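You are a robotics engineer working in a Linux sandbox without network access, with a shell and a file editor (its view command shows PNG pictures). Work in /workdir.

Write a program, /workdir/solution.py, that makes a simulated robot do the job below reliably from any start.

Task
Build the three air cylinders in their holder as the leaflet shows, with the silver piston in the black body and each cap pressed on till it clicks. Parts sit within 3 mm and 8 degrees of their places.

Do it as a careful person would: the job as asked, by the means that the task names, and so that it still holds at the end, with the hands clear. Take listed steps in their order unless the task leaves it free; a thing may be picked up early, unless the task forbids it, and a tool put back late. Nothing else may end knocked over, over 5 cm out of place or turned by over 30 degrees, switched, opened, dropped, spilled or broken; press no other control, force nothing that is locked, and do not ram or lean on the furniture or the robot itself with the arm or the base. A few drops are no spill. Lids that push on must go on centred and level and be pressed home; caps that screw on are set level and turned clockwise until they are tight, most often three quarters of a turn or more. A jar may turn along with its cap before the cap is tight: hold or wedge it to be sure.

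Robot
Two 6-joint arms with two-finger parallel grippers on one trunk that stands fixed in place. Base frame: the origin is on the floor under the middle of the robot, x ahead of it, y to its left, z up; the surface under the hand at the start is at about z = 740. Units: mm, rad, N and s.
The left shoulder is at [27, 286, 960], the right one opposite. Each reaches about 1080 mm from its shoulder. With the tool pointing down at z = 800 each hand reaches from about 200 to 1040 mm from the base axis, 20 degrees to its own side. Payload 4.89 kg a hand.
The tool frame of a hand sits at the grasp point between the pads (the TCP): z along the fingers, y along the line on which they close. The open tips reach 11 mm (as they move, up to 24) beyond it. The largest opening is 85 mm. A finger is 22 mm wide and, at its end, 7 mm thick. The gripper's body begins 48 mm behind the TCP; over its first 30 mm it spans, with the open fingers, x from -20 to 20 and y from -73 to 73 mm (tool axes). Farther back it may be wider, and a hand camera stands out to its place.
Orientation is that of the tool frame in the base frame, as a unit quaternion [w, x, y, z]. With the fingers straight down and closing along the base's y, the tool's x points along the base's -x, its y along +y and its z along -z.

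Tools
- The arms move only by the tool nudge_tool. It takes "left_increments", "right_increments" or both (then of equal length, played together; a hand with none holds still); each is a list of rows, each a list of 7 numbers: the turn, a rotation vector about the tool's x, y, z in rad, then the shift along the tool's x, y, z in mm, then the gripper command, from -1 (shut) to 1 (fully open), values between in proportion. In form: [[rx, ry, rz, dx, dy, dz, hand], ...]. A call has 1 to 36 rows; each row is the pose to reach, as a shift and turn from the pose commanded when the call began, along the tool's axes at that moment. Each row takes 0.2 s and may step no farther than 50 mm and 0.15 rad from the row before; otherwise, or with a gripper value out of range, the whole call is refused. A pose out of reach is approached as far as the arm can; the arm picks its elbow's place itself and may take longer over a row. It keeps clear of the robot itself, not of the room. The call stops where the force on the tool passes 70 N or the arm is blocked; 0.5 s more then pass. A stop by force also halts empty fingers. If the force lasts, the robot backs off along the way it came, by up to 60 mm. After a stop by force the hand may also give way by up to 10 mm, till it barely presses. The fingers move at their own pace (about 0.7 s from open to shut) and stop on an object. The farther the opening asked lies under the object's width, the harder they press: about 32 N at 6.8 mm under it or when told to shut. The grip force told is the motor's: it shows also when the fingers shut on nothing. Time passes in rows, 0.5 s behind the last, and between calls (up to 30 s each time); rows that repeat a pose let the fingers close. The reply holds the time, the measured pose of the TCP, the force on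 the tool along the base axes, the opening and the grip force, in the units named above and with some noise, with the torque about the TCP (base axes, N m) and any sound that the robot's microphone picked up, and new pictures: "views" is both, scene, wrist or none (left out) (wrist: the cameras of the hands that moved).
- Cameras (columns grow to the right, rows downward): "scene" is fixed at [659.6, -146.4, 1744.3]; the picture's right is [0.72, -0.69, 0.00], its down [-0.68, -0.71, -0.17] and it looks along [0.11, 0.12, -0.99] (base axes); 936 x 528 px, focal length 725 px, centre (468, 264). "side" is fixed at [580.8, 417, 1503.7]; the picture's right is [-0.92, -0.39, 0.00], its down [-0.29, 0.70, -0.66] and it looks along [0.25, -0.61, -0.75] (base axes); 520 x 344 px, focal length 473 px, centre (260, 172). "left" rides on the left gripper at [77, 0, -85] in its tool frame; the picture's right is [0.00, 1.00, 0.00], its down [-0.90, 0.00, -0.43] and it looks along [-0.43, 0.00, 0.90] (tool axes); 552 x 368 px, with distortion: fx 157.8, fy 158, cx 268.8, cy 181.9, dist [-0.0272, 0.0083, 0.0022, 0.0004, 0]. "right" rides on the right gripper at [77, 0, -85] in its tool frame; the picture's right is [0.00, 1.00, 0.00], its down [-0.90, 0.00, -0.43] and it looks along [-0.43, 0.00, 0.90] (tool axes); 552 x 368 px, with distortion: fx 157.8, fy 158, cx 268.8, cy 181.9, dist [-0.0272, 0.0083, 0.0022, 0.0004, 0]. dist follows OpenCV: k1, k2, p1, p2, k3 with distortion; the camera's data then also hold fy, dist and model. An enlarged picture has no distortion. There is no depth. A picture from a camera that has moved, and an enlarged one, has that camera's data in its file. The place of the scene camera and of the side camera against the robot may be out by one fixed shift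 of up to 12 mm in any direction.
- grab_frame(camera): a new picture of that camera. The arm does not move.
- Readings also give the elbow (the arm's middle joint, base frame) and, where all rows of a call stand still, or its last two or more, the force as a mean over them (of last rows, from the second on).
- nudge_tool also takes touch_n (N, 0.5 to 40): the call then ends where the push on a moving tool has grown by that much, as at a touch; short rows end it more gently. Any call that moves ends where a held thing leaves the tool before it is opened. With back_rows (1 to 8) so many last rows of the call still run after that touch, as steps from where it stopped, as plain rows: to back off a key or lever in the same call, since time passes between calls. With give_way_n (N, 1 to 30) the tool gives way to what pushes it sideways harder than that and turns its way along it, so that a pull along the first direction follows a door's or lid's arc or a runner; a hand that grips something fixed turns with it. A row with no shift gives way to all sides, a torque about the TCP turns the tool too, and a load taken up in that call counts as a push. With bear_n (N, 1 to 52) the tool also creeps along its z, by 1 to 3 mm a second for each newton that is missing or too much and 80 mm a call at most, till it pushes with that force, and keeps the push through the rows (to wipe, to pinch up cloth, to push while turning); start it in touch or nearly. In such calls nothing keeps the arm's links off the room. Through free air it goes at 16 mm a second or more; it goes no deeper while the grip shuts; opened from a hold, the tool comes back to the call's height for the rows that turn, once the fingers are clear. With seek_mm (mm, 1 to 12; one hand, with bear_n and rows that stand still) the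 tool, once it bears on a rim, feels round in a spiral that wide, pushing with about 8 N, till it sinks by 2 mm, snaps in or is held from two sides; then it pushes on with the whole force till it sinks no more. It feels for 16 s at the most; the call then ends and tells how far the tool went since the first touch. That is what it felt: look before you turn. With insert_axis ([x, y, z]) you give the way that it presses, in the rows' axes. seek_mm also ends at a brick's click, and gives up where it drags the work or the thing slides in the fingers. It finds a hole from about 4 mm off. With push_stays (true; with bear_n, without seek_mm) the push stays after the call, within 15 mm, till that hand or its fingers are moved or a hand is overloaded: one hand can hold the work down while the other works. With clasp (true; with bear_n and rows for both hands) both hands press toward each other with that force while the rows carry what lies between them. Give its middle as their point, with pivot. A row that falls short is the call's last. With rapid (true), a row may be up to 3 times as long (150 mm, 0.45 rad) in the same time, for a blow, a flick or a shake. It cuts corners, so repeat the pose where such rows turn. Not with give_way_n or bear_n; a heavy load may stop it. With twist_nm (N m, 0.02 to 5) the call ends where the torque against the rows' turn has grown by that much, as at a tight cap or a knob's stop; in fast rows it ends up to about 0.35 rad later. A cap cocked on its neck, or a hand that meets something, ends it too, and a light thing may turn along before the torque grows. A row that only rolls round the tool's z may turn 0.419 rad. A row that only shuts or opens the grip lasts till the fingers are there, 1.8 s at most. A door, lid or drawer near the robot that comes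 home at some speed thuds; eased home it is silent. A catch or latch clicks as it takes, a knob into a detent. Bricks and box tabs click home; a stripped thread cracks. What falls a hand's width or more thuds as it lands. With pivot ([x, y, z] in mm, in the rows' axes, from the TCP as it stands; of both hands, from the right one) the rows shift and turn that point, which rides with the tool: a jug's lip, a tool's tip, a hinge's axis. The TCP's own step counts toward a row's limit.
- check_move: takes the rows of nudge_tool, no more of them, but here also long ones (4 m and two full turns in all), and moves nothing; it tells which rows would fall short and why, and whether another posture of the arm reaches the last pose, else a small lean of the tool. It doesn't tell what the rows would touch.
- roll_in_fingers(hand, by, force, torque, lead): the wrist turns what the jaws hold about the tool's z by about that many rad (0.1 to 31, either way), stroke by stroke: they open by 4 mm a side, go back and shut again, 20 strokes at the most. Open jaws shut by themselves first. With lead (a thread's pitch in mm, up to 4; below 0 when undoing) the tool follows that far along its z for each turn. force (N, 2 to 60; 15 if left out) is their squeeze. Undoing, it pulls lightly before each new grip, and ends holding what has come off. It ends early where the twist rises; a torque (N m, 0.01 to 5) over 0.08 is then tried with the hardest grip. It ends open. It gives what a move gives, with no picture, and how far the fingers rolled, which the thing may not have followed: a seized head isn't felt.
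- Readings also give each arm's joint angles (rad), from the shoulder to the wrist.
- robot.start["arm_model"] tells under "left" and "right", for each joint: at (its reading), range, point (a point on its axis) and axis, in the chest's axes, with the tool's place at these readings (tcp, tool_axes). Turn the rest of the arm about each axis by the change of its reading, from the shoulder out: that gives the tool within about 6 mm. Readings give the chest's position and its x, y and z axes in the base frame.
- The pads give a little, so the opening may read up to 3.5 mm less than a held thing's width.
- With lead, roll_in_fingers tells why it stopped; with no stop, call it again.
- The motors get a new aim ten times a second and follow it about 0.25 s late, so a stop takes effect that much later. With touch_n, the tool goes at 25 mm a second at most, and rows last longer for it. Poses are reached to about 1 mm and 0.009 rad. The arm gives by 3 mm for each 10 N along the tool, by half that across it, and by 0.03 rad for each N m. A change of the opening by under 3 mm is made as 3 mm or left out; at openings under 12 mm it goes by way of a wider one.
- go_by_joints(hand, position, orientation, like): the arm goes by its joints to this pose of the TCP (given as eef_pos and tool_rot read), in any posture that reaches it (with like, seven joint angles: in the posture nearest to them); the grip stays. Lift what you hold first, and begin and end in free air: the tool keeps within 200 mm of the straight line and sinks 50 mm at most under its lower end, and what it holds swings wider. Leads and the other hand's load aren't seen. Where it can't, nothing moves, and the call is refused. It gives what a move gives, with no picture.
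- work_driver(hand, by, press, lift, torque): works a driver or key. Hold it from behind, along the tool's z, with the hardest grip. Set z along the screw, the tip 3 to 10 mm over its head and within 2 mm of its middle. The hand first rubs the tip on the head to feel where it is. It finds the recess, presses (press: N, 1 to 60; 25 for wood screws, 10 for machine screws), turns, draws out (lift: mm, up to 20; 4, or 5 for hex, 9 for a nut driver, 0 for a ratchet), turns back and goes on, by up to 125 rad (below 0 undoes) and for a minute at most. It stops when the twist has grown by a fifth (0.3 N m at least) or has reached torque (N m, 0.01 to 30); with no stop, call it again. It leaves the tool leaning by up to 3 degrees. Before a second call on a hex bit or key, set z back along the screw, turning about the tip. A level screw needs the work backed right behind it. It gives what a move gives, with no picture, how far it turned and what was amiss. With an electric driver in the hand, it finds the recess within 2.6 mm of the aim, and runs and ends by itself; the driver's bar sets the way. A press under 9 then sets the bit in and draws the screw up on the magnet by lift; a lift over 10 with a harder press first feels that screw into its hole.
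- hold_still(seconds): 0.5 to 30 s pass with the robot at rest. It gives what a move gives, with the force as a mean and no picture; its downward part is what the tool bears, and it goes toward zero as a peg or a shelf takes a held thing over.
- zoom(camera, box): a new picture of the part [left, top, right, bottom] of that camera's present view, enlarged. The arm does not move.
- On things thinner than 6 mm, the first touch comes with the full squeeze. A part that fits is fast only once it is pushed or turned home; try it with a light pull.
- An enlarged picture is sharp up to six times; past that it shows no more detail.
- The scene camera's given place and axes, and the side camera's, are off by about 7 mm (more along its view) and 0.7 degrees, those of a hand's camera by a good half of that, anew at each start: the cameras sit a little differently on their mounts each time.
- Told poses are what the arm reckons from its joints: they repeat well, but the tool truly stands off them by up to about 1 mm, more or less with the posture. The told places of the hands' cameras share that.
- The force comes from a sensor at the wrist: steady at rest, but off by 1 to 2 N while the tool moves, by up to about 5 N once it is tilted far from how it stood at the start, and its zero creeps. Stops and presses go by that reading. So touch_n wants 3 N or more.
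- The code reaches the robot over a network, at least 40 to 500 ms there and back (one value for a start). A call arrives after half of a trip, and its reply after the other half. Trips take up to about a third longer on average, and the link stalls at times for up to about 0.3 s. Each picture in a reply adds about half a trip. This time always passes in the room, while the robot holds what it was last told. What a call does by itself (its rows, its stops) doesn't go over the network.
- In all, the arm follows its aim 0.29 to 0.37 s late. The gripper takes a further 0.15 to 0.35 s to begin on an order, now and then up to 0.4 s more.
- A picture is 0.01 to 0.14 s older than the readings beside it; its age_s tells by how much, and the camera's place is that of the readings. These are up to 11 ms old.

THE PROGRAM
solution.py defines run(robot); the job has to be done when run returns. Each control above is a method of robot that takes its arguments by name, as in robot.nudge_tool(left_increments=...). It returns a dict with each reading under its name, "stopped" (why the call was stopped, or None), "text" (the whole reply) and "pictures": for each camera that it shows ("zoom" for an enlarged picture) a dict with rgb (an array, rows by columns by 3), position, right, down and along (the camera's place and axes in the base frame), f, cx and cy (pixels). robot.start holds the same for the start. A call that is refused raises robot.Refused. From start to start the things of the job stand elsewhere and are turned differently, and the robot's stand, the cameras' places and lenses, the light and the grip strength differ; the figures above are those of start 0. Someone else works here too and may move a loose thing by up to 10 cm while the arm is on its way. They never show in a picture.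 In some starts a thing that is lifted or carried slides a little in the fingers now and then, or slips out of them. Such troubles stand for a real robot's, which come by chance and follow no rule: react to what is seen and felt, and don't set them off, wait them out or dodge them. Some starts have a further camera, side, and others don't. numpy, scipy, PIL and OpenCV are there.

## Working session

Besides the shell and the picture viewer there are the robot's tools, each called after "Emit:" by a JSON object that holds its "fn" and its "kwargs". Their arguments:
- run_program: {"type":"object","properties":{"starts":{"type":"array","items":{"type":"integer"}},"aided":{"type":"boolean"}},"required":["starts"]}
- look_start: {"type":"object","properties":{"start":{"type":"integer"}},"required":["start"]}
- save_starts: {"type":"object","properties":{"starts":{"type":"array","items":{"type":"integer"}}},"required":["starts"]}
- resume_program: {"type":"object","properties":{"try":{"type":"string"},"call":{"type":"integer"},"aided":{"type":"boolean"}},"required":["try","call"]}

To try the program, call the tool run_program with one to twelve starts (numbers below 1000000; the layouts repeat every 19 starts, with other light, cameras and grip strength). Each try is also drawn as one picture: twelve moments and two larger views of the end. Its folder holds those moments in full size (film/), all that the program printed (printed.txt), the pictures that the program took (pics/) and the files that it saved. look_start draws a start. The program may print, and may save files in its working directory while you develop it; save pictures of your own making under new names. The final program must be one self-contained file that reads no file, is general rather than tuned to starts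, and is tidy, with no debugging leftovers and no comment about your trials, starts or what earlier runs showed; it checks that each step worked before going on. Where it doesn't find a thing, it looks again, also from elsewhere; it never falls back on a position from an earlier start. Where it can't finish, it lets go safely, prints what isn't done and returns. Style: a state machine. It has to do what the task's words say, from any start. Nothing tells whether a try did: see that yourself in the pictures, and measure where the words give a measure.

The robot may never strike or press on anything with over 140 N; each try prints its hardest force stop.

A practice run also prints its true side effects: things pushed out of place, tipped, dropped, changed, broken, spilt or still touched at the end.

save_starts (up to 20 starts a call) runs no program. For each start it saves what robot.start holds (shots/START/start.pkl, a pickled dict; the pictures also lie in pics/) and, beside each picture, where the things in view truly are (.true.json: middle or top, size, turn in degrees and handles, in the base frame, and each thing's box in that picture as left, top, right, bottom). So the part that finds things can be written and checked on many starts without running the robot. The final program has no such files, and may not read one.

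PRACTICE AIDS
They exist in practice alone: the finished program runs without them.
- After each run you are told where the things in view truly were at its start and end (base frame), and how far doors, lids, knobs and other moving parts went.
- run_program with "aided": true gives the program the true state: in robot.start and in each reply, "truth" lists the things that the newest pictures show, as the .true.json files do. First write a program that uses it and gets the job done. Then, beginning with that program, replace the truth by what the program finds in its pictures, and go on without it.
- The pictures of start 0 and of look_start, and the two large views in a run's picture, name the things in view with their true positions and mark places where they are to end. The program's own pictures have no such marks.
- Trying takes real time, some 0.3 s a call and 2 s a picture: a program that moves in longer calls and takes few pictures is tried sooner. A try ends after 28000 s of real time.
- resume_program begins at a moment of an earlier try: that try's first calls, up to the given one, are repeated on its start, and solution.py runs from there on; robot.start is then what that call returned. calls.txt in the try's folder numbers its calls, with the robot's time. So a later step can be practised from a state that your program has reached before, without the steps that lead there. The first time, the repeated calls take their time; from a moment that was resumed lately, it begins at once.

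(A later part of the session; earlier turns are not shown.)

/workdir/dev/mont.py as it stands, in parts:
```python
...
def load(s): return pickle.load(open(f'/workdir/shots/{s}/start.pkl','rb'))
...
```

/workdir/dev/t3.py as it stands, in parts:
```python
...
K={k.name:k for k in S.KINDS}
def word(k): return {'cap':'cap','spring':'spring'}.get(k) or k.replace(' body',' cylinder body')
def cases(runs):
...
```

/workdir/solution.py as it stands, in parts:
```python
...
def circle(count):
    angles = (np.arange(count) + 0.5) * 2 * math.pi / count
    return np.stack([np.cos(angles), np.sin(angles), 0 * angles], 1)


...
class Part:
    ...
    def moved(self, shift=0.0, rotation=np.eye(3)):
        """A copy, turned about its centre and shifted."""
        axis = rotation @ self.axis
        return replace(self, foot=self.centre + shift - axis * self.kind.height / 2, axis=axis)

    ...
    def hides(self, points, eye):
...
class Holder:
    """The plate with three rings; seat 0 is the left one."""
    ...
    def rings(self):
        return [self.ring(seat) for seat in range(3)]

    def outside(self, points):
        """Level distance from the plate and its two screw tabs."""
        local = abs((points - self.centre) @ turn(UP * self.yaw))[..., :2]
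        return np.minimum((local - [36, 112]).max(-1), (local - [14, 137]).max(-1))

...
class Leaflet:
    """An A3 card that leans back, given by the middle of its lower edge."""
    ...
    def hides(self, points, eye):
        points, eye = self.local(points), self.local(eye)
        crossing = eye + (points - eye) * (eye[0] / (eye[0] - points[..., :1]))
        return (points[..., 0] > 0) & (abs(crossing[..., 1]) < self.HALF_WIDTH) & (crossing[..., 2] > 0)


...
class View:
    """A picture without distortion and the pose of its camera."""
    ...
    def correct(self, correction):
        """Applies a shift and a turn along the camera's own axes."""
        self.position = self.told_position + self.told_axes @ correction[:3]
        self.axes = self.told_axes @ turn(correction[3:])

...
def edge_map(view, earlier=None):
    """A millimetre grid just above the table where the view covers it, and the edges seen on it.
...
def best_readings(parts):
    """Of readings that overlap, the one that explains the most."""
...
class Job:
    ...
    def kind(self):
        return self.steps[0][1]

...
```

```bash
cd /workdir/dev; cat > s5.py <<'E'
from logs import *
import solution as S, pickle, itertools
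from scipy import ndimage
K={k.name:k for k in S.KINDS}
def word(k): return {'cap':'cap','spring':'spring'}.get(k) or k.replace(' body',' cylinder body')
def view(c):
    v=S.View(c['pic']); v.correct(np.r_[c['shift']@v.told_axes,0,0,0]); return v
def busy_spots(view, known, earlier=None):
    plane, tensor = S.edge_map(view, earlier)
    busy = tensor[..., 0] / (tensor[..., 0] + 0.3 ** 2)
    strong = busy > 0.15
    explained = np.zeros(strong.sum(), bool)
    for part, shift in itertools.product(known, S.circle(4) * 4):
        explained |= part.moved(shift).hides(plane[strong], view.position)
    strong[strong] = ~explained
    labels, count = ndimage.label(cv2.GaussianBlur(busy * strong, (0, 0), 5) > 0.04)
    patches = [busy * strong * (labels == i + 1) for i in range(count)]
    return [(np.average(plane.reshape(-1,3), 0, p.ravel()), p.sum()) for p in patches], busy*strong, plane
R=pickle.load(open('/workdir/out/sv.pkl','rb')); true=[];false=[]
for r in R:
    ref=view(r[0])
    for c in r:
        v=view(c); h=S.Holder(*c['holder']); lf=S.Leaflet(*c['leaflet'])
        tr=[x for x in c['truth'] if any(word(k) in x['name'] for k in K)]
        seated=[x for x in tr if h.outside(np.array(x['centre']))<0 and abs(x['centre'][0]-840)<3 and x['tilt']<3]
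        loose=[x for x in tr if x not in seated]
        kinds={k for k in K if any(word(k) in x['name'] for x in loose)}
        found=S.best_readings([S.Part(K[n],f,None,s) for n,f,s in c['found'] if n in kinds])
        for p in found:
            ok=any(word(p.kind.name) in x['name'] and np.linalg.norm(np.array(x['centre'])[:2]-p.foot[:2])<16 and (x['tilt']<3 or x['tilt']>177) for x in loose)
            (true if ok else false).append((p.kind.name,round(p.score,2)))
        if c is r[0]: continue
        stacks=[S.Part(S.STACK,g.foot) for g in h.rings() if any(np.linalg.norm(np.array(x['centre'])[:2]-g.foot[:2])<6 for x in seated)]
        spots,b,plane=busy_spots(v,[p for p in found if p.score>.65]+stacks,ref)
        fallen=[x for x in loose if 3<x['tilt']<177]
        txt=[]
        for s,w in spots:
            x=min(loose,key=lambda x:np.linalg.norm(np.array(x['centre'])[:2]-s[:2])); d=np.linalg.norm(np.array(x['centre'])[:2]-s[:2])
            txt.append('%.0f:%s'%(w,'%s/%d(%.0f)'%(x['name'][-6:],x['tilt'],d) if d<30 else 'NONE@%d,%d'%(s[0],s[1]-h.y)))
        print(c['run'][-2:],c['n'],'fallen',[x['name'][-6:] for x in fallen],' '.join(txt))
for k in K: print(k,'true',sorted(s for n,s in true if n==k)[:8],'false',sorted(s for n,s in false if n==k)[-8:])
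E
python s5.py
```

```text
Traceback (most recent call last):
  File "/workdir/dev/s5.py", line 34, in <module>
    spots,b,plane=busy_spots(v,[p for p in found if p.score>.65]+stacks,ref)
                  ~~~~~~~~~~^^^^^^^^^^^^^^^^^^^^^^^^^^^^^^^^^^^^^^^^^^^^^^^^
  File "/workdir/dev/s5.py", line 18, in busy_spots
    return [(np.average(plane.reshape(-1,3), 0, p.ravel()), p.sum()) for p in patches], busy*strong, plane
             ~~~~~~~~~~^^^^^^^^^^^^^^^^^^^^^^^^^^^^^^^^^^^
ZeroDivisionError: Weights sum to zero, can't be normalized
```

```bash
cd /workdir/dev; sed -i 's/for p in patches\], busy/for p in patches if p.sum()>1], busy/' s5.py; python s5.py
```

```text
30 71 fallen [] 342:NONE@584,-332 503:NONE@584,203 10:NONE@569,-184 4:NONE@579,-398 60:NONE@592,-441 23:NONE@593,83 4:NONE@591,-64 33:NONE@594,293 16:NONE@595,5 12:NONE@595,496 11:NONE@595,571 18:NONE@595,120 64:NONE@598,-245 10:NONE@595,375 10:NONE@596,477 40:NONE@599,-506 27:NONE@598,36 8:NONE@595,433 9:NONE@596,-151 6:NONE@596,-22 330:NONE@703,351 7:NONE@599,-96 21:NONE@643,-55 3233:NONE@799,491 7:er cap/0(27) 4:er cap/0(3) 3:piston/0(16) 68:er cap/0(22) 23:er cap/0(25) 49:NONE@718,565 52:spring/0(7) 27:NONE@716,535 12:piston/0(17) 8:er cap/0(5) 44:piston/0(10) 26:spring/0(12) 12:piston/0(22) 79:r body/0(21) 2676:NONE@841,6 5:NONE@801,-537 12:NONE@804,534 21:r body/0(3) 14:NONE@811,-223 38:spring/0(9) 385:NONE@928,352 21:NONE@836,-206 2:NONE@839,427 3:NONE@846,-550 6:NONE@874,-204 2:NONE@890,-549 2887:r body/180(5) 2:NONE@936,-547 7:NONE@946,-514 4:NONE@957,286 7:NONE@963,236 52:NONE@971,-100 44:NONE@977,213 47:NONE@974,-42 19:NONE@976,-3 26:NONE@975,267 34:er cap/0(28) 27:NONE@992,-142 61:er cap/0(22) 5:NONE@989,-547 25:NONE@1006,-171 6:NONE@1017,196 249:NONE@1061,-160 653:NONE@1040,-50 39:NONE@1036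,217 133:NONE@1040,258 32:NONE@1032,-278 512:NONE@1045,113 80:NONE@1077,353 4:NONE@1055,310 6:NONE@1076,195
30 192 fallen ['piston'] 350:NONE@585,-316 5:NONE@565,-214 6:NONE@565,-158 4:NONE@561,40 5:NONE@564,80 580:NONE@584,216 11:NONE@575,64 4:NONE@579,-389 63:NONE@597,-447 15:NONE@592,389 16:NONE@594,574 134:NONE@628,349 23:NONE@597,-199 16:NONE@596,134 21:NONE@595,422 18:NONE@598,-143 10:NONE@596,-21 8:NONE@594,522 11:NONE@599,-401 9:NONE@599,-51 4:NONE@598,90 3:NONE@596,451 3:NONE@598,27 1:NONE@619,-457 1730:piston/99(6) 3269:NONE@799,493 664:NONE@901,352 126:er cap/0(25) 3:er cap/0(29) 86:spring/0(8) 9:er cap/0(27) 2712:NONE@836,7 33:spring/0(15) 2:NONE@814,425 2:spring/0(13) 193:NONE@972,118 48:NONE@966,-123 5:NONE@957,-103 162:NONE@971,-21 106:NONE@976,245 109:er cap/0(22) 607:NONE@1052,-155 23:NONE@1000,299 6:NONE@998,-284 679:NONE@1041,-52 54:NONE@1035,217 558:NONE@1046,114 93:NONE@1042,262 9:NONE@1036,-261 6:NONE@1038,-242 9:NONE@1056,309
30 358 fallen [] 409:NONE@586,-351 5:NONE@561,91 2:NONE@562,141 546:NONE@584,211 10:NONE@567,303 1:NONE@583,-97 74:NONE@594,76 23:NONE@595,134 139:NONE@634,350 46:NONE@595,446 63:NONE@598,-251 17:NONE@598,-47 12:NONE@597,-128 16:NONE@598,-100 3:NONE@595,27 28:NONE@600,-473 12:NONE@599,-198 11:NONE@597,-23 5:NONE@597,-164 3:NONE@596,376 1:NONE@624,-464 871:er cap/0(10) 3412:NONE@797,492 19:er cap/0(3) 121:er cap/0(24) 592:NONE@895,351 6:er cap/0(28) 90:spring/0(8) 2803:NONE@836,7 46:spring/0(11) 5:NONE@817,532 9:NONE@943,144 131:NONE@973,-2 311:NONE@974,168 67:NONE@969,-106 82:er cap/0(22) 9:NONE@974,-68 23:er cap/0(27) 638:NONE@1055,-154 1:NONE@988,-78 30:NONE@1024,302 768:NONE@1040,-55 109:NONE@1040,259 3:NONE@1019,225 537:NONE@1045,109 3:NONE@1023,205 9:NONE@1038,-276 31:NONE@1043,216 2:NONE@1036,-246 4:NONE@1063,-456 7:NONE@1096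,240 5:NONE@1097,215
30 405 fallen [] 291:NONE@584,-331 555:NONE@582,211 4:NONE@562,575 3:NONE@572,-182 2:NONE@572,-102 6:NONE@576,388 68:NONE@593,-426 24:NONE@595,458 15:NONE@595,-24 19:NONE@595,-67 147:NONE@626,357 15:NONE@596,574 14:NONE@595,417 45:NONE@599,-241 17:NONE@597,-166 4:NONE@595,-196 15:NONE@597,32 5:NONE@594,64 14:NONE@596,136 42:NONE@602,-503 6:NONE@598,89 9:NONE@600,-463 3:NONE@597,-97 3:NONE@619,-393 857:er cap/0(11) 3354:NONE@802,491 19:er cap/0(3) 2:NONE@688,269 123:er cap/0(23) 643:NONE@881,352 8:er cap/0(5) 215:spring/0(3) 2744:NONE@836,8 5:NONE@789,-469 4:NONE@934,475 1:NONE@934,325 4:NONE@951,149 3:NONE@951,199 186:NONE@971,117 70:NONE@970,17 10:NONE@962,-253 839:NONE@1038,-141 47:NONE@974,246 9:NONE@971,212 10:NONE@978,277 89:er cap/0(19) 5:NONE@982,-13 6:NONE@985,-552 7:NONE@988,-108 17:NONE@1001,297 8:NONE@1022,220 652:NONE@1041,-45 71:NONE@1038,267 478:NONE@1046,112 10:NONE@1034,-270 31:NONE@1045,309 14:NONE@1039,-245 1:NONE@1048,243 5:NONE@1097,218
30 445 fallen [] 267:NONE@584,-331 3:NONE@562,27 485:NONE@581,201 9:NONE@572,-4 2:NONE@575,333 76:NONE@592,-419 28:NONE@587,282 343:NONE@695,353 33:NONE@595,455 27:NONE@594,496 28:NONE@597,-172 11:NONE@596,-21 28:NONE@599,-476 13:NONE@596,69 13:NONE@597,-49 10:NONE@599,314 23:NONE@598,-248 1:NONE@594,416 3:NONE@597,28 10:NONE@599,-510 2:NONE@596,-146 5:NONE@598,-97 2:NONE@599,43 5:NONE@637,-557 667:er cap/0(2) 3145:NONE@803,487 19:NONE@671,566 19:er cap/0(3) 117:er cap/0(24) 500:spring/0(4) 164:NONE@739,545 2686:NONE@838,9 22:NONE@786,551 19:NONE@806,559 5:NONE@825,533 431:NONE@957,352 279:NONE@972,6 4:NONE@956,-544 19:NONE@971,-119 91:NONE@974,152 10:NONE@969,242 24:NONE@973,202 7:NONE@970,-550 23:NONE@975,271 113:er cap/0(18) 9:NONE@981,295 612:NONE@1054,-154 9:NONE@1007,296 632:NONE@1041,-53 6:NONE@1023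,-279 56:NONE@1039,269 531:NONE@1046,114 75:NONE@1036,225 13:NONE@1029,305 15:NONE@1037,-266 20:NONE@1063,312
30 480 fallen ['spring'] 395:NONE@588,-306 857:NONE@618,253 2:NONE@571,-4 11:NONE@581,-395 5:NONE@582,86 61:NONE@595,-427 23:NONE@595,451 14:NONE@594,505 26:NONE@598,-476 14:NONE@596,7 10:NONE@594,62 15:NONE@597,-26 6:NONE@594,88 9:NONE@594,374 4:NONE@593,416 10:NONE@596,-53 29:NONE@598,-159 2:NONE@595,110 4:NONE@596,32 2:NONE@600,-519 652:er cap/0(2) 3171:NONE@797,490 4:NONE@666,-436 19:er cap/0(3) 122:er cap/0(27) 8:er cap/0(5) 685:spring/90(2) 23:NONE@779,549 2727:NONE@837,9 4:NONE@780,-63 31:NONE@804,559 10:NONE@815,532 87:NONE@854,351 316:NONE@1005,352 10:NONE@940,-556 383:NONE@969,173 4:NONE@957,-553 140:NONE@973,-4 96:NONE@971,-86 673:NONE@1050,-152 108:er cap/0(19) 8:NONE@994,299 646:NONE@1040,-48 46:NONE@1036,221 556:NONE@1045,114 56:NONE@1039,266 3:NONE@1034,304 14:NONE@1038,-262 11:NONE@1047,241 8:NONE@1056,310 5:NONE@1095,-546
30 524 fallen ['spring'] 238:NONE@583,-324 2:NONE@561,-285 560:NONE@585,210 10:NONE@567,533 7:NONE@576,-387 4:NONE@575,425 3:NONE@578,126 19:NONE@593,84 82:NONE@593,-430 12:NONE@595,-29 31:NONE@594,461 6:NONE@593,315 77:NONE@618,349 3:NONE@593,58 2:NONE@592,530 75:NONE@598,-239 19:NONE@598,13 10:NONE@596,574 7:NONE@596,382 12:NONE@598,-98 6:NONE@598,-121 6:NONE@599,-168 656:er cap/0(2) 547:NONE@861,351 3344:NONE@798,491 16:NONE@674,572 19:er cap/0(3) 643:spring/90(4) 94:NONE@705,232 9:NONE@692,281 6:NONE@707,-481 1:er cap/0(5) 35:er cap/0(23) 6:NONE@774,-477 2712:NONE@837,8 3:NONE@802,-428 1:NONE@911,-557 241:NONE@971,117 6:NONE@957,-104 203:NONE@972,-33 85:er cap/0(22) 8:NONE@964,-129 100:NONE@972,235 4:NONE@971,-112 664:NONE@1052,-154 8:NONE@985,-111 12:NONE@996,-283 11:NONE@1018,301 678:NONE@1040,-52 4:NONE@1015,185 48:NONE@1031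,247 495:NONE@1046,113 14:NONE@1022,206 3:NONE@1023,270 3:NONE@1033,-273 12:NONE@1037,-243 27:NONE@1044,216 22:NONE@1049,273 9:NONE@1056,310 53:NONE@1082,353 15:NONE@1092,-545
30 550 fallen ['spring'] 292:NONE@584,-329 4:NONE@561,46 3:NONE@562,122 562:NONE@583,194 6:NONE@576,-391 73:NONE@596,-225 103:NONE@597,-452 23:NONE@594,291 56:NONE@594,399 39:NONE@595,19 38:NONE@595,460 9:NONE@593,574 124:NONE@633,350 14:NONE@595,525 41:NONE@598,-165 11:NONE@596,-94 3:NONE@593,319 16:NONE@597,-20 3:NONE@597,-125 5:NONE@634,370 681:er cap/0(2) 3209:NONE@800,489 19:er cap/0(3) 644:spring/90(4) 135:er cap/0(24) 299:NONE@807,351 13:NONE@712,570 9:er cap/0(5) 99:NONE@770,539 2770:NONE@837,12 5:NONE@781,-72 29:NONE@810,561 7:NONE@869,435 4:NONE@912,-558 290:NONE@1019,352 5:NONE@936,495 7:NONE@954,45 259:NONE@972,183 29:NONE@968,-123 115:NONE@973,-61 93:NONE@972,27 4:NONE@975,296 77:er cap/0(20) 1190:NONE@1043,-97 13:er cap/0(28) 3:NONE@1010,301 65:NONE@1029,207 6:NONE@1018,-284 551:NONE@1044,107 54:NONE@1037,262 22:NONE@1037,-254 9:NONE@1048,245 2:NONE@1058,193 3:NONE@1062,-438 8:NONE@1085,319
30 606 fallen ['spring'] 325:NONE@586,-327 2:NONE@561,-239 7:NONE@563,-187 5:NONE@563,79 620:NONE@584,212 2:NONE@571,343 3:NONE@580,-430 3:NONE@580,485 46:NONE@595,355 17:NONE@593,-413 40:NONE@594,98 9:NONE@593,573 37:NONE@596,452 12:NONE@596,535 16:NONE@596,-457 47:NONE@598,-248 21:NONE@596,24 17:NONE@594,399 10:NONE@595,497 4:NONE@597,-19 8:NONE@598,-192 3:NONE@596,-106 2:NONE@596,-136 10:NONE@598,-44 63:NONE@658,351 659:er cap/0(2) 3267:NONE@800,490 19:er cap/0(3) 696:spring/90(3) 69:NONE@706,231 2:NONE@689,-446 3:NONE@692,276 307:NONE@787,351 86:NONE@732,560 8:er cap/0(5) 2:er cap/0(24) 2668:NONE@838,10 12:NONE@781,-67 7:NONE@784,-552 6:NONE@866,-300 209:NONE@943,352 5:NONE@914,-558 459:NONE@972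,17 140:NONE@972,247 85:er cap/0(18) 635:NONE@1054,-155 7:NONE@1006,296 131:NONE@1050,352 1:NONE@1017,192 20:NONE@1021,223 647:NONE@1041,-53 85:NONE@1041,268 522:NONE@1045,114 3:NONE@1027,-279 35:NONE@1044,307 13:NONE@1036,-258 21:NONE@1043,215 21:NONE@1047,244 5:NONE@1074,27 2:NONE@1078,-454 12:NONE@1084,197 12:NONE@1090,321 6:NONE@1096,214
30 635 fallen ['spring'] 426:NONE@585,-349 560:NONE@583,209 1:NONE@563,307 6:NONE@572,365 3:NONE@575,109 54:NONE@594,64 152:NONE@631,350 35:NONE@595,117 16:NONE@596,296 15:NONE@595,380 31:NONE@594,510 15:NONE@597,-196 32:NONE@598,-251 18:NONE@596,455 10:NONE@596,-473 8:NONE@595,-22 12:NONE@597,430 19:NONE@599,-105 5:NONE@596,-77 4:NONE@595,-58 10:NONE@600,-220 9:NONE@598,-178 8:NONE@601,-504 659:er cap/0(2) 3276:NONE@795,492 19:er cap/0(3) 6:NONE@682,266 114:er cap/0(21) 7:er cap/0(5) 667:NONE@912,352 3:NONE@740,429 21:NONE@747,546 12:NONE@772,-460 10:NONE@778,-62 2715:NONE@837,8 1:NONE@862,-550 1:NONE@873,-545 96:NONE@971,246 347:NONE@972,63 96:NONE@972,-101 5:NONE@960,-269 11:NONE@962,-251 31:NONE@972,193 1436:NONE@1047,-102 24:er cap/0(28) 62:er cap/0(24) 15:NONE@1021,194 12:NONE@1020,220 73:NONE@1039,260 486:NONE@1046,109 11:NONE@1033,306 18:NONE@1035,-264 10:NONE@1038,-547 34:NONE@1044,218 10:NONE@1056,310 2:NONE@1056,-419 8:NONE@1096,299 7:NONE@1096,216
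30 704 fallen ['spring'] 168:NONE@583,-310 10:spring/90(22) 10:NONE@564,113 598:NONE@584,206 60:NONE@591,-429 98:NONE@594,-367 67:NONE@596,-232 12:NONE@593,91 14:NONE@595,523 29:NONE@597,29 12:NONE@595,63 33:NONE@596,459 13:NONE@597,-168 37:NONE@597,-18 784:NONE@833,351 13:NONE@595,389 25:NONE@599,-476 12:NONE@597,-60 6:NONE@594,499 4:NONE@604,-503 651:er cap/0(2) 3239:NONE@798,493 19:er cap/0(3) 5:NONE@694,-546 1133:er cap/0(8) 58:NONE@775,535 17:er cap/0(4) 2607:NONE@839,9 45:NONE@971,-19 144:NONE@970,-89 330:NONE@971,92 118:NONE@974,242 22:NONE@989,-143 90:er cap/0(18) 20:NONE@1002,300 5:NONE@1014,203 232:NONE@1065,-158 11:NONE@1020,219 702:NONE@1040,-50 70:NONE@1038,271 556:NONE@1046,112 45:NONE@1040,241 3:NONE@1024,-287 6:NONE@1036,-264 13:NONE@1043,216 8:NONE@1089,354 5:NONE@1096,218
30 751 fallen ['spring'] 259:NONE@583,-327 4:NONE@563,98 574:NONE@584,212 10:NONE@572,-386 3:NONE@569,139 77:NONE@595,370 117:NONE@596,-441 29:NONE@593,509 11:NONE@593,573 28:NONE@595,442 58:NONE@598,-234 13:NONE@598,-49 17:NONE@598,-22 11:NONE@595,95 23:NONE@599,-161 12:NONE@597,28 16:NONE@599,-512 2:NONE@595,-197 6:NONE@598,-100 5:NONE@598,-130 94:NONE@668,351 993:er cap/180(4) 3162:NONE@799,488 18:NONE@672,575 17:er cap/180(3) 159:NONE@769,351 113:NONE@805,557 3:NONE@774,-59 2946:NONE@839,12 4:NONE@824,-431 216:NONE@895,352 1:NONE@928,494 5:NONE@936,510 143:NONE@970,-84 5:NONE@953,164 187:NONE@972,34 93:NONE@971,131 14:NONE@966,240 84:NONE@973,197 33:NONE@975,273 133:er cap/0(13) 219:NONE@1033,352 35:NONE@988,-146 10:NONE@1001,296 341:NONE@1065,-157 2:NONE@1016,-521 684:NONE@1040,-55 4:NONE@1019,196 64:NONE@1034,241 4:NONE@1021,267 514:NONE@1045,113 27:NONE@1043,217 6:NONE@1038,-540 25:NONE@1046,269 4:NONE@1056,310 5:NONE@1086,197 8:NONE@1094,239 5:NONE@1094,-437 2:NONE@1095,-242 4:NONE@1097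,326
30 787 fallen ['spring', 'er cap'] 272:NONE@584,-323 6:NONE@563,119 597:NONE@583,203 2:NONE@561,291 2:NONE@571,-234 6:NONE@577,74 77:NONE@593,-427 22:NONE@592,462 10:NONE@593,19 22:NONE@596,87 34:NONE@598,-471 412:NONE@734,352 8:NONE@593,420 32:NONE@599,-251 48:NONE@598,-206 19:NONE@598,-115 8:NONE@594,541 10:NONE@597,-165 11:NONE@597,-24 10:NONE@597,45 3:NONE@595,-74 15:NONE@601,-515 2:NONE@599,-7 7:NONE@628,-550 6:NONE@631,-424 4:NONE@654,-475 3222:NONE@799,492 1:NONE@683,-553 1868:er cap/90(4) 68:NONE@715,554 31:NONE@749,551 3130:NONE@838,8 3:NONE@775,-51 3:NONE@850,-556 8:NONE@876,509 333:NONE@997,352 193:NONE@972,174 156:NONE@972,-83 119:NONE@973,18 44:NONE@972,80 2:NONE@971,290 4:NONE@973,-22 18:NONE@979,-237 30:er cap/0(28) 530:NONE@1045,-159 25:er cap/0(23) 19:NONE@1003,298 678:NONE@1040,-53 494:NONE@1045,110 69:NONE@1041,269 68:NONE@1046,225 4:NONE@1040,-252 9:NONE@1057,311 5:NONE@1075,28 6:NONE@1095,-496
31 53 fallen [] 36:NONE@593,133 36:NONE@596,177 21:NONE@597,412 10:NONE@598,-1 3:NONE@613,351 5:NONE@645,128 12:spring/0(2) 10:NONE@680,353 12:piston/0(7) 2222:NONE@802,483 5:er cap/0(3) 3:r body/0(2) 10:NONE@715,-89 27:NONE@720,351 1:NONE@718,560 7:piston/0(11) 6:NONE@739,-76 19:NONE@747,566 5:spring/0(17) 8:NONE@755,352 2:spring/0(3) 7:NONE@773,553 30:NONE@781,351 4:NONE@775,536 8:spring/0(1) 3492:NONE@898,20 29:NONE@806,92 5:NONE@804,557 27:NONE@819,569 5:NONE@820,350 15:NONE@846,352 9:NONE@848,534 112:NONE@889,567 3:NONE@870,541 13:NONE@893,542 16:NONE@891,120 7:NONE@893,351 17:r body/0(25) 8:er cap/0(5) 3:NONE@918,350 15:r body/0(5) 60:piston/0(8) 13:NONE@965,-160 11:NONE@962,-72 16:NONE@965,182 5:NONE@966,-102 23:NONE@979,350 6:NONE@972,135 5:NONE@979,-210 10:NONE@989,197 19:NONE@1000,-237 334:NONE@1033,-142 230:NONE@1036,14 4:NONE@1022,-65 12:NONE@1034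,352 6:NONE@1052,-249 31:NONE@1075,350 9:NONE@1072,-264 4:NONE@1096,206 4:NONE@1097,-154
31 129 fallen ['piston'] 61:NONE@593,134 27:NONE@589,171 7:NONE@600,51 11:NONE@601,490 3:NONE@600,32 6:NONE@607,-140 6:NONE@626,352 19:spring/0(3) 2183:NONE@805,484 22:NONE@683,572 11:er cap/0(3) 3:NONE@692,-170 19:er cap/0(24) 6:NONE@703,-163 19:NONE@721,566 21:NONE@728,352 1687:piston/99(8) 71:spring/0(7) 7:NONE@760,535 11:NONE@784,556 15:NONE@786,352 2602:NONE@848,-4 10:NONE@799,522 12:NONE@820,576 47:NONE@851,351 20:NONE@860,569 70:er cap/0(21) 30:NONE@895,-129 3:NONE@899,576 6:NONE@902,350 6:er cap/0(4) 12:NONE@924,-321 57:piston/0(7) 7:NONE@937,-554 278:NONE@968,123 51:NONE@964,-105 22:NONE@961,188 13:NONE@963,-62 130:NONE@968,8 21:piston/0(28) 26:NONE@989,351 24:NONE@980,-182 20:NONE@992,-231 345:NONE@1030,-146 2:NONE@1017,-239 34:NONE@1025,-41 83:NONE@1053,350 5:NONE@1022,175 227:NONE@1040,33 12:NONE@1038,120 11:NONE@1045,152 14:NONE@1046,177 3:NONE@1050,-246 20:NONE@1093,121 7:NONE@1095,-546 6:NONE@1096,-248
31 253 fallen ['piston'] 18:NONE@588,170 46:NONE@597,128 9:NONE@595,202 7:NONE@600,456 3:NONE@604,547 33:NONE@626,353 9:NONE@640,132 672:piston/0(4) 5:NONE@661,515 16:spring/0(5) 20:NONE@681,353 38:NONE@680,538 9:er cap/0(27) 10:er cap/0(3) 2087:NONE@809,483 24:er cap/0(28) 9:NONE@712,-156 4:NONE@715,564 17:NONE@729,352 96:spring/0(2) 1:NONE@742,428 37:NONE@768,558 3979:NONE@832,9 64:NONE@794,351 17:NONE@808,563 8:NONE@811,525 7:NONE@831,576 22:NONE@850,351 5:NONE@851,-134 21:NONE@867,572 7:NONE@872,540 16:NONE@876,352 33:NONE@893,-130 66:er cap/0(21) 8:er cap/0(5) 18:NONE@927,-321 340:NONE@977,-220 279:NONE@969,129 32:NONE@966,-113 108:NONE@970,8 28:NONE@970,-67 3:NONE@964,188 14:NONE@991,350 9:NONE@1002,204 289:NONE@1032,-155 97:NONE@1049,351 108:NONE@1035,-7 5:NONE@1025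,174 81:NONE@1041,46 14:NONE@1041,-242 9:NONE@1040,121 13:NONE@1044,78 14:NONE@1047,177 11:NONE@1086,-485 21:NONE@1095,209 15:NONE@1096,120 5:NONE@1097,-101
< truncated lines 17-25 >
...079,142
32 202 fallen ['piston'] 18:NONE@598,-252 5:NONE@603,390 24:NONE@618,357 18:NONE@656,356 74:NONE@725,356 5:NONE@706,464 165:NONE@755,472 17:NONE@772,355 1150:piston/95(3) 10:NONE@793,355 13:NONE@800,450 178:NONE@818,-56 12:NONE@805,78 11:NONE@806,-106 2:NONE@805,3 168:NONE@849,36 114:NONE@848,96 5:NONE@826,130 69:NONE@865,-45 4:NONE@851,-109 1:NONE@858,471 12:NONE@870,-107 8:NONE@879,471 18:NONE@882,-78 8:piston/0(28) 22:piston/0(6) 15:NONE@901,354 11:NONE@1031,-42 12:NONE@1053,353
32 502 fallen ['piston'] 7:NONE@568,-220 2:NONE@574,-270 4:NONE@577,295 6:NONE@591,-230 11:NONE@599,-261 6:NONE@602,470 14:NONE@658,355 66:NONE@727,356 86:NONE@733,479 41:NONE@792,469 1198:piston/95(4) 98:NONE@814,-22 19:NONE@808,-107 10:NONE@807,450 10:NONE@812,67 4:NONE@811,-67 39:NONE@825,-93 275:NONE@864,23 19:NONE@831,466 112:NONE@847,96 3:NONE@826,130 108:NONE@864,-44 9:spring/0(5) 27:NONE@867,469 11:NONE@869,-107 3:NONE@873,354 13:NONE@881,-77 11:NONE@894,353 20:NONE@1033,-41
32 525 fallen ['piston'] 3:NONE@576,-266 13:NONE@589,-227 7:NONE@598,-266 13:NONE@603,405 33:NONE@653,356 2:NONE@693,579 88:NONE@723,356 145:NONE@745,475 15:NONE@769,355 1180:piston/95(4) 41:NONE@806,461 172:NONE@816,-49 7:NONE@803,3 12:NONE@809,81 7:NONE@805,-106 9:NONE@813,64 277:NONE@864,20 109:NONE@848,96 11:NONE@846,470 94:NONE@864,-43 4:spring/0(6) 11:NONE@869,-107 9:NONE@882,-76 21:NONE@1033,-42
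32 566 fallen ['piston'] 42:NONE@583,-225 9:NONE@603,471 4:NONE@605,404 6:NONE@619,357 2:NONE@635,356 14:NONE@659,356 5:NONE@693,494 68:NONE@724,356 14:NONE@716,484 111:NONE@766,471 1163:piston/95(4) 308:NONE@831,-46 16:NONE@807,451 11:NONE@807,-107 289:NONE@861,24 106:NONE@847,96 8:NONE@836,472 3:NONE@871,469 13:NONE@881,-77 5:NONE@1034,-41 10:NONE@1052,353
33 53 fallen [] 415:NONE@583,-397 35:NONE@566,190 453:NONE@593,293 2:NONE@572,-210 13:NONE@586,519 39:NONE@592,22 39:NONE@592,389 8:NONE@589,158 14:NONE@593,67 25:NONE@597,-178 58:NONE@596,-77 27:NONE@599,-240 63:NONE@602,-528 3:NONE@595,-140 135:NONE@649,-581 33:piston/0(7) 54:NONE@675,517 1172:NONE@791,476 133:NONE@727,353 78:NONE@729,-580 12:NONE@711,519 46:piston/0(8) 7:er cap/0(28) 103:NONE@789,-576 6:NONE@766,-548 27:r body/0(3) 23:r body/0(27) 3:piston/0(14) 2726:spring/0(28) 117:NONE@839,355 21:NONE@803,-44 85:NONE@843,-578 3:NONE@848,-123 4:NONE@862,519 5:NONE@879,521 34:NONE@895,-578 13:r body/0(7) 21:NONE@911,355 6:er cap/0(28) 169:NONE@964,-576 6:NONE@927,-204 14:spring/0(20) 202:NONE@1013,358 16:NONE@949,-207 14:NONE@947,-119 13:NONE@949,80 8:NONE@951,-27 6:NONE@954,-277 18:spring/0(8) 12:NONE@983,-285 273:NONE@1014,-185 57:NONE@1014,-256 335:NONE@1022,-31 14:NONE@1005,88 26:NONE@1015,-571 4:NONE@1009,-588 5:NONE@1026,119 10:NONE@1029,-302 159:NONE@1067,-572 11:NONE@1052,-312 40:NONE@1085,-318 54:NONE@1080,59 7:NONE@1086,-219 7:NONE@1093,144
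33 114 fallen [] 221:NONE@587,-432 123:NONE@591,-326 1:NONE@560,-235 16:NONE@566,186 63:NONE@584,206 43:NONE@576,243 817:NONE@738,339 2:NONE@576,74 42:NONE@590,387 19:NONE@590,429 15:NONE@589,508 21:NONE@592,148 3:NONE@587,527 3:NONE@589,450 35:NONE@594,19 52:NONE@596,-190 61:NONE@601,-537 12:NONE@596,-111 10:NONE@595,55 2:NONE@598,-136 771:NONE@814,-578 22:piston/0(9) 1279:NONE@789,479 13:piston/0(30) 10:NONE@712,519 18:er cap/0(30) 47:piston/0(10) 5:NONE@787,68 9:NONE@792,523 1418:NONE@838,8 705:r body/0(11) 55:r body/0(8) 2:er cap/0(3) 103:spring/0(6) 116:NONE@939,-188 6:NONE@941,-248 25:NONE@948,-21 10:spring/0(27) 5:NONE@948,-559 10:NONE@951,-273 7:NONE@951,138 4:NONE@949,-100 15:NONE@952,-65 10:NONE@952,101 220:NONE@1009,155 1:NONE@986,-289 331:NONE@1015,-204 318:NONE@1021,-29 15:NONE@1009,89 138:NONE@1051,358 18:NONE@1028,-301 77:NONE@1073,-316 80:NONE@1081,-572 45:NONE@1080,59 9:NONE@1073,140 14:NONE@1079,-241 15:NONE@1087,-146 3:NONE@1088,149
33 163 fallen ['piston'] 292:NONE@582,-358 15:NONE@570,196 228:NONE@579,287 4:NONE@570,167 6:NONE@580,42 76:NONE@597,-421 10:NONE@588,239 9:NONE@589,508 41:NONE@594,22 10:NONE@591,398 41:NONE@598,-469 147:NONE@647,352 2:NONE@587,428 10:NONE@589,457 68:NONE@605,-573 40:NONE@596,-48 20:NONE@597,65 9:NONE@594,195 25:NONE@599,-239 4:NONE@596,-182 10:NONE@596,-135 36:NONE@601,-521 3:NONE@603,-365 268:NONE@690,-582 26:piston/0(10) 1284:NONE@786,478 15:NONE@669,518 87:NONE@740,353 4:NONE@715,-551 8:er cap/0(28) 3019:NONE@851,68 2:NONE@783,-589 138:NONE@835,-578 22:NONE@795,355 90:NONE@863,355 23:NONE@870,519 6:NONE@892,-588 93:spring/0(7) 113:NONE@939,-575 254:NONE@1000,358 9:spring/0(28) 77:spring/0(21) 78:NONE@941,-212 40:NONE@950,-19 10:NONE@949,-98 16:NONE@954,-275 5:NONE@949,132 3:NONE@955,108 214:NONE@1009,155 7:NONE@978,-281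 213:NONE@1044,-575 364:NONE@1013,-198 28:NONE@1005,94 9:NONE@1003,56 210:NONE@1023,-24 15:NONE@1009,-92 25:NONE@1030,-81 67:NONE@1079,57 36:NONE@1084,-309 25:NONE@1081,142 6:NONE@1086,-331 1:NONE@1084,-251
33 242 fallen [] 421:NONE@584,-415 6:NONE@564,217 56:NONE@581,248 201:NONE@579,300 72:NONE@588,164 8:NONE@575,156 25:NONE@588,202 13:NONE@588,427 29:NONE@600,-536 20:NONE@591,399 13:NONE@595,-568 55:NONE@595,45 57:NONE@598,-224 17:NONE@596,-110 10:NONE@595,-46 25:NONE@601,-320 3:NONE@595,104 10:NONE@599,-279 10:NONE@604,-351 3:NONE@597,-83 413:NONE@761,354 22:NONE@618,-580 4:NONE@627,-557 314:NONE@705,-581 20:NONE@669,520 1242:NONE@792,476 6:NONE@717,527 3:NONE@718,50 6:NONE@766,526 7:NONE@773,507 1893:NONE@831,9 129:NONE@814,-580 429:NONE@985,-575 6:NONE@884,-544 15:NONE@900,-600 89:spring/0(6) 214:NONE@939,-187 6:NONE@951,110 8:NONE@952,-71 17:NONE@952,-30 7:NONE@951,137 116:NONE@988,357 236:NONE@1008,156 21:spring/0(10) 302:NONE@1016,-205 8:NONE@1001,91 301:NONE@1020,-24 25:NONE@1013,-295 12:NONE@1011,117 11:NONE@1023,96 11:NONE@1028,-81 5:NONE@1036,-603 90:NONE@1066,359 11:NONE@1051,-304 57:NONE@1079,57 23:NONE@1079,141 20:NONE@1090,-308 1:NONE@1092,-216
33 330 fallen [] 331:NONE@585,-386 13:NONE@565,211 258:NONE@579,284 29:NONE@588,95 39:NONE@591,195 31:NONE@590,391 11:NONE@588,515 19:NONE@590,488 87:NONE@600,-493 18:NONE@593,32 21:NONE@595,66 40:NONE@598,-230 8:NONE@592,149 276:NONE@701,353 23:NONE@597,-172 15:NONE@596,-43 39:NONE@598,-287 64:NONE@615,-578 10:NONE@602,-552 5:NONE@602,-317 265:NONE@722,-578 20:NONE@666,519 1263:NONE@803,477 11:NONE@687,-554 10:NONE@704,514 1:NONE@745,518 1833:NONE@830,10 8:NONE@791,525 117:NONE@840,-578 382:NONE@971,357 402:NONE@992,-576 14:er cap/0(25) 208:spring/0(0) 124:NONE@943,-218 118:NONE@944,-144 25:NONE@952,-2 3:NONE@945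,148 6:NONE@948,-96 4:NONE@952,-64 210:NONE@1010,155 10:NONE@979,-281 1:NONE@993,-286 402:NONE@1014,-204 6:NONE@999,94 36:NONE@1016,-91 239:NONE@1020,-31 5:NONE@1004,107 1:NONE@1007,-293 10:NONE@1020,72 9:NONE@1025,95 9:NONE@1033,-296 3:NONE@1057,-320 30:NONE@1081,145 41:NONE@1082,54 9:NONE@1088,-307 11:NONE@1090,-189 7:NONE@1094,162
33 376 fallen [] 374:NONE@583,-386 91:NONE@576,230 333:NONE@591,312 29:NONE@591,-465 67:NONE@594,35 3:NONE@585,528 39:NONE@593,137 11:NONE@589,410 10:NONE@591,505 12:NONE@593,182 17:NONE@594,-42 67:NONE@599,-240 9:NONE@595,-178 47:NONE@615,-577 35:NONE@601,-507 5:NONE@596,-63 29:NONE@602,-542 6:NONE@598,-313 3:NONE@597,-298 400:NONE@741,-580 737:er cap/0(9) 1281:NONE@788,478 145:NONE@735,354 16:er cap/0(4) 1793:NONE@832,8 2:NONE@792,-605 11:NONE@821,128 9:NONE@823,525 22:NONE@837,355 11:NONE@842,514 7:NONE@860,-600 182:NONE@938,356 210:NONE@928,-576 3:NONE@884,519 16:er cap/0(28) 5:NONE@902,-605 112:NONE@942,-215 121:NONE@943,-150 21:NONE@943,73 13:NONE@947,-92 12:NONE@949,-64 20:NONE@951,120 21:NONE@952,-25 7:NONE@947,140 219:NONE@1011,155 62:NONE@991,-288 214:NONE@1045,-575 318:NONE@1011,-200 304:NONE@1019,-35 2:NONE@1001,107 89:NONE@1047,358 15:NONE@1024,96 41:NONE@1082,-311 35:NONE@1080,52 3:NONE@1081,-182 8:NONE@1086,-149 2:NONE@1097,162
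33 430 fallen [] 3:NONE@560,-573 6:NONE@563,-471 263:NONE@582,-390 4:NONE@563,-325 15:NONE@566,210 6:NONE@564,240 195:NONE@580,299 40:NONE@588,234 72:NONE@592,45 15:NONE@587,517 27:NONE@590,388 6:NONE@589,178 17:NONE@591,196 26:NONE@590,474 4:NONE@593,-536 6:NONE@590,427 17:NONE@597,-574 60:NONE@599,-475 55:NONE@598,-246 8:NONE@595,-37 7:NONE@596,-87 5:NONE@598,-310 130:NONE@637,352 9:NONE@605,-529 5:NONE@607,-555 576:NONE@747,-580 1188:NONE@780,476 528:NONE@898,356 4:NONE@699,510 3045:NONE@815,-3 12:er cap/180(4) 11:NONE@856,522 3:er cap/0(29) 14:er cap/0(28) 50:NONE@908,517 143:NONE@951,-576 102:NONE@939,-209 8:NONE@928,79 102:NONE@943,-145 17:NONE@945,73 45:NONE@948,-81 31:NONE@950,-21 5:NONE@951,22 66:NONE@999,-290 220:NONE@1010,155 347:NONE@1013,-195 25:NONE@1003,89 337:NONE@1021,-40 119:NONE@1044,-575 5:NONE@1013,119 4:NONE@1050,-605 6:NONE@1055,-319 47:NONE@1082,57 3:NONE@1078,141 38:NONE@1089,-312 6:NONE@1079,-160 1:NONE@1084,-134 5:NONE@1094,-570 5:NONE@1096,-337
33 469 fallen ['er cap'] 13:NONE@566,-472 178:NONE@583,-413 128:NONE@579,-353 2:NONE@561,27 478:NONE@591,302 33:NONE@591,403 9:NONE@587,429 17:NONE@595,-154 42:NONE@592,198 11:NONE@589,507 75:NONE@595,45 15:NONE@592,112 21:NONE@594,141 3:NONE@589,375 37:NONE@599,-472 114:NONE@599,-257 13:NONE@595,-45 3:NONE@594,-135 23:NONE@602,-520 38:NONE@603,-556 4:NONE@597,-190 4:NONE@602,-585 3:NONE@601,-318 304:NONE@712,-580 1771:er cap/90(9) 2:NONE@657,500 1206:NONE@783,477 9:NONE@691,520 146:NONE@747,354 5:NONE@722,-546 1999:NONE@834,14 21:NONE@823,127 46:NONE@847,-575 19:NONE@837,355 67:NONE@877,355 13:NONE@875,100 9:NONE@873,519 221:NONE@950,-576 10:er cap/0(23) 2:er cap/0(30) 12:NONE@918,356 140:NONE@942,-215 56:NONE@940,68 108:NONE@944,-147 89:NONE@965,357 27:NONE@951,-34 11:NONE@955,-278 2:NONE@955,-65 225:NONE@1006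,156 29:NONE@979,-283 5:NONE@989,-554 408:NONE@1014,-202 337:NONE@1022,-36 29:NONE@1020,-297 146:NONE@1057,358 128:NONE@1066,-576 82:NONE@1081,-315 4:NONE@1049,-604 42:NONE@1081,59 14:NONE@1077,142 11:NONE@1077,-235 6:NONE@1086,-250
33 566 fallen ['er cap'] 210:NONE@583,-393 1073:NONE@749,327 1:NONE@569,-331 57:NONE@586,-470 24:NONE@591,391 35:NONE@591,195 21:NONE@590,499 24:NONE@592,146 2:NONE@587,529 29:NONE@595,69 4:NONE@591,122 4:NONE@589,452 33:NONE@597,-184 47:NONE@595,26 5:NONE@591,89 49:NONE@597,-233 436:NONE@665,-576 7:NONE@595,-141 42:NONE@600,-281 19:NONE@601,-316 11:NONE@599,-26 6:NONE@602,-341 1799:er cap/90(9) 1277:NONE@790,478 56:NONE@784,-581 2547:NONE@844,5 3:NONE@789,-24 3:NONE@813,527 85:NONE@844,-579 14:NONE@860,517 42:NONE@886,-576 167:NONE@962,-577 195:NONE@942,-185 39:NONE@941,74 7:NONE@943,46 5:NONE@945,147 24:NONE@953,-31 8:NONE@953,0 234:NONE@1010,156 43:NONE@983,-284 304:NONE@1019,-41 21:NONE@999,90 419:NONE@1014,-201 10:NONE@999,120 20:NONE@1022,-297 183:NONE@1052,-576 7:NONE@1023,92 5:NONE@1025,120 18:NONE@1054,-301 19:NONE@1074,141 51:NONE@1084,-310 38:NONE@1083,51 11:NONE@1093,-333
33 678 fallen ['r body', 'piston', 'spring', 'er cap', 'er cap'] 6:NONE@563,-543 3:NONE@561,-455 29:NONE@567,-407 4:NONE@561,-373 128:NONE@578,-350 7:NONE@563,180 31:NONE@567,211 19:NONE@569,238 820:NONE@752,340 82:NONE@592,-463 9:NONE@585,518 28:NONE@596,-395 11:NONE@591,260 5:NONE@588,500 42:NONE@600,-546 7:NONE@591,120 15:NONE@591,199 17:NONE@592,399 44:NONE@594,16 25:NONE@595,65 5:NONE@592,376 19:NONE@595,-110 9:NONE@592,144 48:NONE@599,-232 20:NONE@597,-51 21:NONE@604,-586 47:NONE@600,-300 4:NONE@598,-431 290:NONE@709,-581 4509:r body/90(26) 9:NONE@667,523 1255:NONE@794,477 5:NONE@723,527 2453:NONE@844,8 2:NONE@790,-66 85:NONE@838,-578 8:NONE@866,518 104:NONE@906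,-575 7:NONE@929,-604 202:NONE@941,-188 28:NONE@942,67 13:NONE@947,-77 11:NONE@948,-25 4:NONE@947,44 224:NONE@999,-579 217:NONE@1009,155 21:NONE@1000,-294 82:NONE@1013,-244 236:NONE@1015,-175 224:NONE@1021,-31 3:NONE@1008,116 23:NONE@1020,92 5:NONE@1020,-98 10:NONE@1023,66 55:NONE@1078,-315 46:NONE@1077,-581 54:NONE@1081,59 18:NONE@1085,-223 12:NONE@1088,-249 4:NONE@1087,142 3:NONE@1097,-337
34 56 fallen ['r body'] 13:spring/0(8) 14:NONE@731,469 3149:r body/33(3) 14:r body/0(1) 6:NONE@807,463 24:NONE@856,84 3:NONE@879,462 12:NONE@912,-572
34 142 fallen [] 12:spring/0(8) 2435:NONE@818,0 10:NONE@806,473 287:NONE@862,-93 1:NONE@867,477 11:spring/0(7)
34 185 fallen ['piston'] 15:spring/0(7) 15:NONE@730,468 32:NONE@764,469 1879:NONE@837,3 18:NONE@807,469 288:NONE@862,-94 4:NONE@867,476 5:spring/0(6) 1047:piston/95(10)
34 254 fallen ['piston'] 11:spring/0(8) 30:NONE@762,467 9:er cap/0(2) 15:NONE@790,475 1874:NONE@837,3 1379:piston/99(7) 7:NONE@814,469 295:NONE@862,-93 4:spring/0(6) 3:NONE@951,-570
34 281 fallen ['piston'] 13:spring/0(8) 10:NONE@732,469 1407:piston/99(6) 30:NONE@762,468 14:er cap/0(21) 11:er cap/0(3) 1866:NONE@837,3 299:NONE@862,-93 7:NONE@860,-575 8:NONE@885,476 5:spring/0(6) 10:NONE@900,-573
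34 419 fallen ['piston'] 7:spring/0(8) 3:NONE@739,467 1439:piston/99(6) 27:NONE@762,468 132:er cap/0(26) 14:er cap/0(3) 1880:NONE@837,3 9:NONE@804,473 294:NONE@863,-93 3:NONE@846,466 5:spring/0(6)
34 506 fallen ['piston'] 20:NONE@602,114 2782:NONE@815,-14 16:er cap/180(2) 474:spring/0(6) 1634:piston/99(11) 28:NONE@763,468 14:er cap/0(3) 7:NONE@804,476 15:NONE@820,466 329:NONE@864,-96
35 86 fallen [] 1885:r body/180(12) 25:NONE@740,463 1359:NONE@807,7 2:NONE@783,475 21:spring/0(8) 4:NONE@809,461 5:spring/0(9) 23:NONE@829,95 21:NONE@833,-45 91:NONE@858,-25 10:NONE@852,470 5:piston/0(7)
35 289 fallen ['r body'] 433:spring/0(6) 1873:r body/90(12) 48:NONE@746,466 2:NONE@779,454 1502:NONE@810,4 9:spring/0(7) 11:spring/0(9) 4:NONE@818,457 21:NONE@829,95 1:NONE@837,461 14:piston/0(9)
35 366 fallen ['r body', 'piston'] 435:spring/0(6) 1858:r body/90(12) 56:NONE@751,464 16:NONE@781,453 1496:NONE@810,3 1427:piston/99(1) 8:spring/0(7) 13:NONE@812,461 8:spring/0(9) 22:NONE@829,95 7:NONE@844,468 274:NONE@876,-98
35 415 fallen ['piston', 'r body', 'piston'] 427:spring/0(6) 1856:r body/90(12) 3:NONE@754,459 8:NONE@780,453 1642:NONE@816,5 1427:piston/99(1) 10:spring/0(8) 33:NONE@817,459 7:spring/0(9) 23:NONE@829,95 263:NONE@877,-98 14:NONE@866,466 8:NONE@898,341 1167:piston/95(8) 2:NONE@972,-88
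35 502 fallen ['r body', 'piston'] 191:spring/0(6) 1857:r body/90(12) 8:NONE@718,476 18:NONE@741,466 1675:NONE@817,5 1433:piston/99(1) 17:NONE@802,470 9:spring/0(8) 8:spring/0(9) 24:NONE@829,95 6:NONE@851,-109 268:NONE@877,-97 2:NONE@883,461 6:NONE@972,-87
red body true [0.89, 0.91, 0.91, 0.91, 0.91, 0.93, 0.93, 0.94] false [0.51]
black body true [0.55, 0.76, 0.8, 0.82, 0.82, 0.83, 0.83, 0.83] false []
silver body true [0.34, 0.45, 0.5, 0.5, 0.71, 0.72, 0.78, 0.8] false [0.32, 0.35]
black piston true [0.73, 0.73, 0.75, 0.76, 0.76, 0.76, 0.76, 0.76] false [0.3, 0.3, 0.31, 0.31, 0.31, 0.31, 0.33, 0.38]
silver piston true [0.78, 0.79, 0.8, 0.82, 0.83, 0.84, 0.84, 0.88] false [0.46, 0.46, 0.46, 0.46, 0.47, 0.47, 0.48, 0.48]
spring true [0.53, 0.7, 0.7, 0.7, 0.7, 0.7, 0.71, 0.71] false [0.53, 0.54, 0.54, 0.54, 0.54, 0.56, 0.56, 0.72]
cap true [0.71, 0.77, 0.79, 0.81, 0.81, 0.81, 0.81, 0.81] false [0.76]
```

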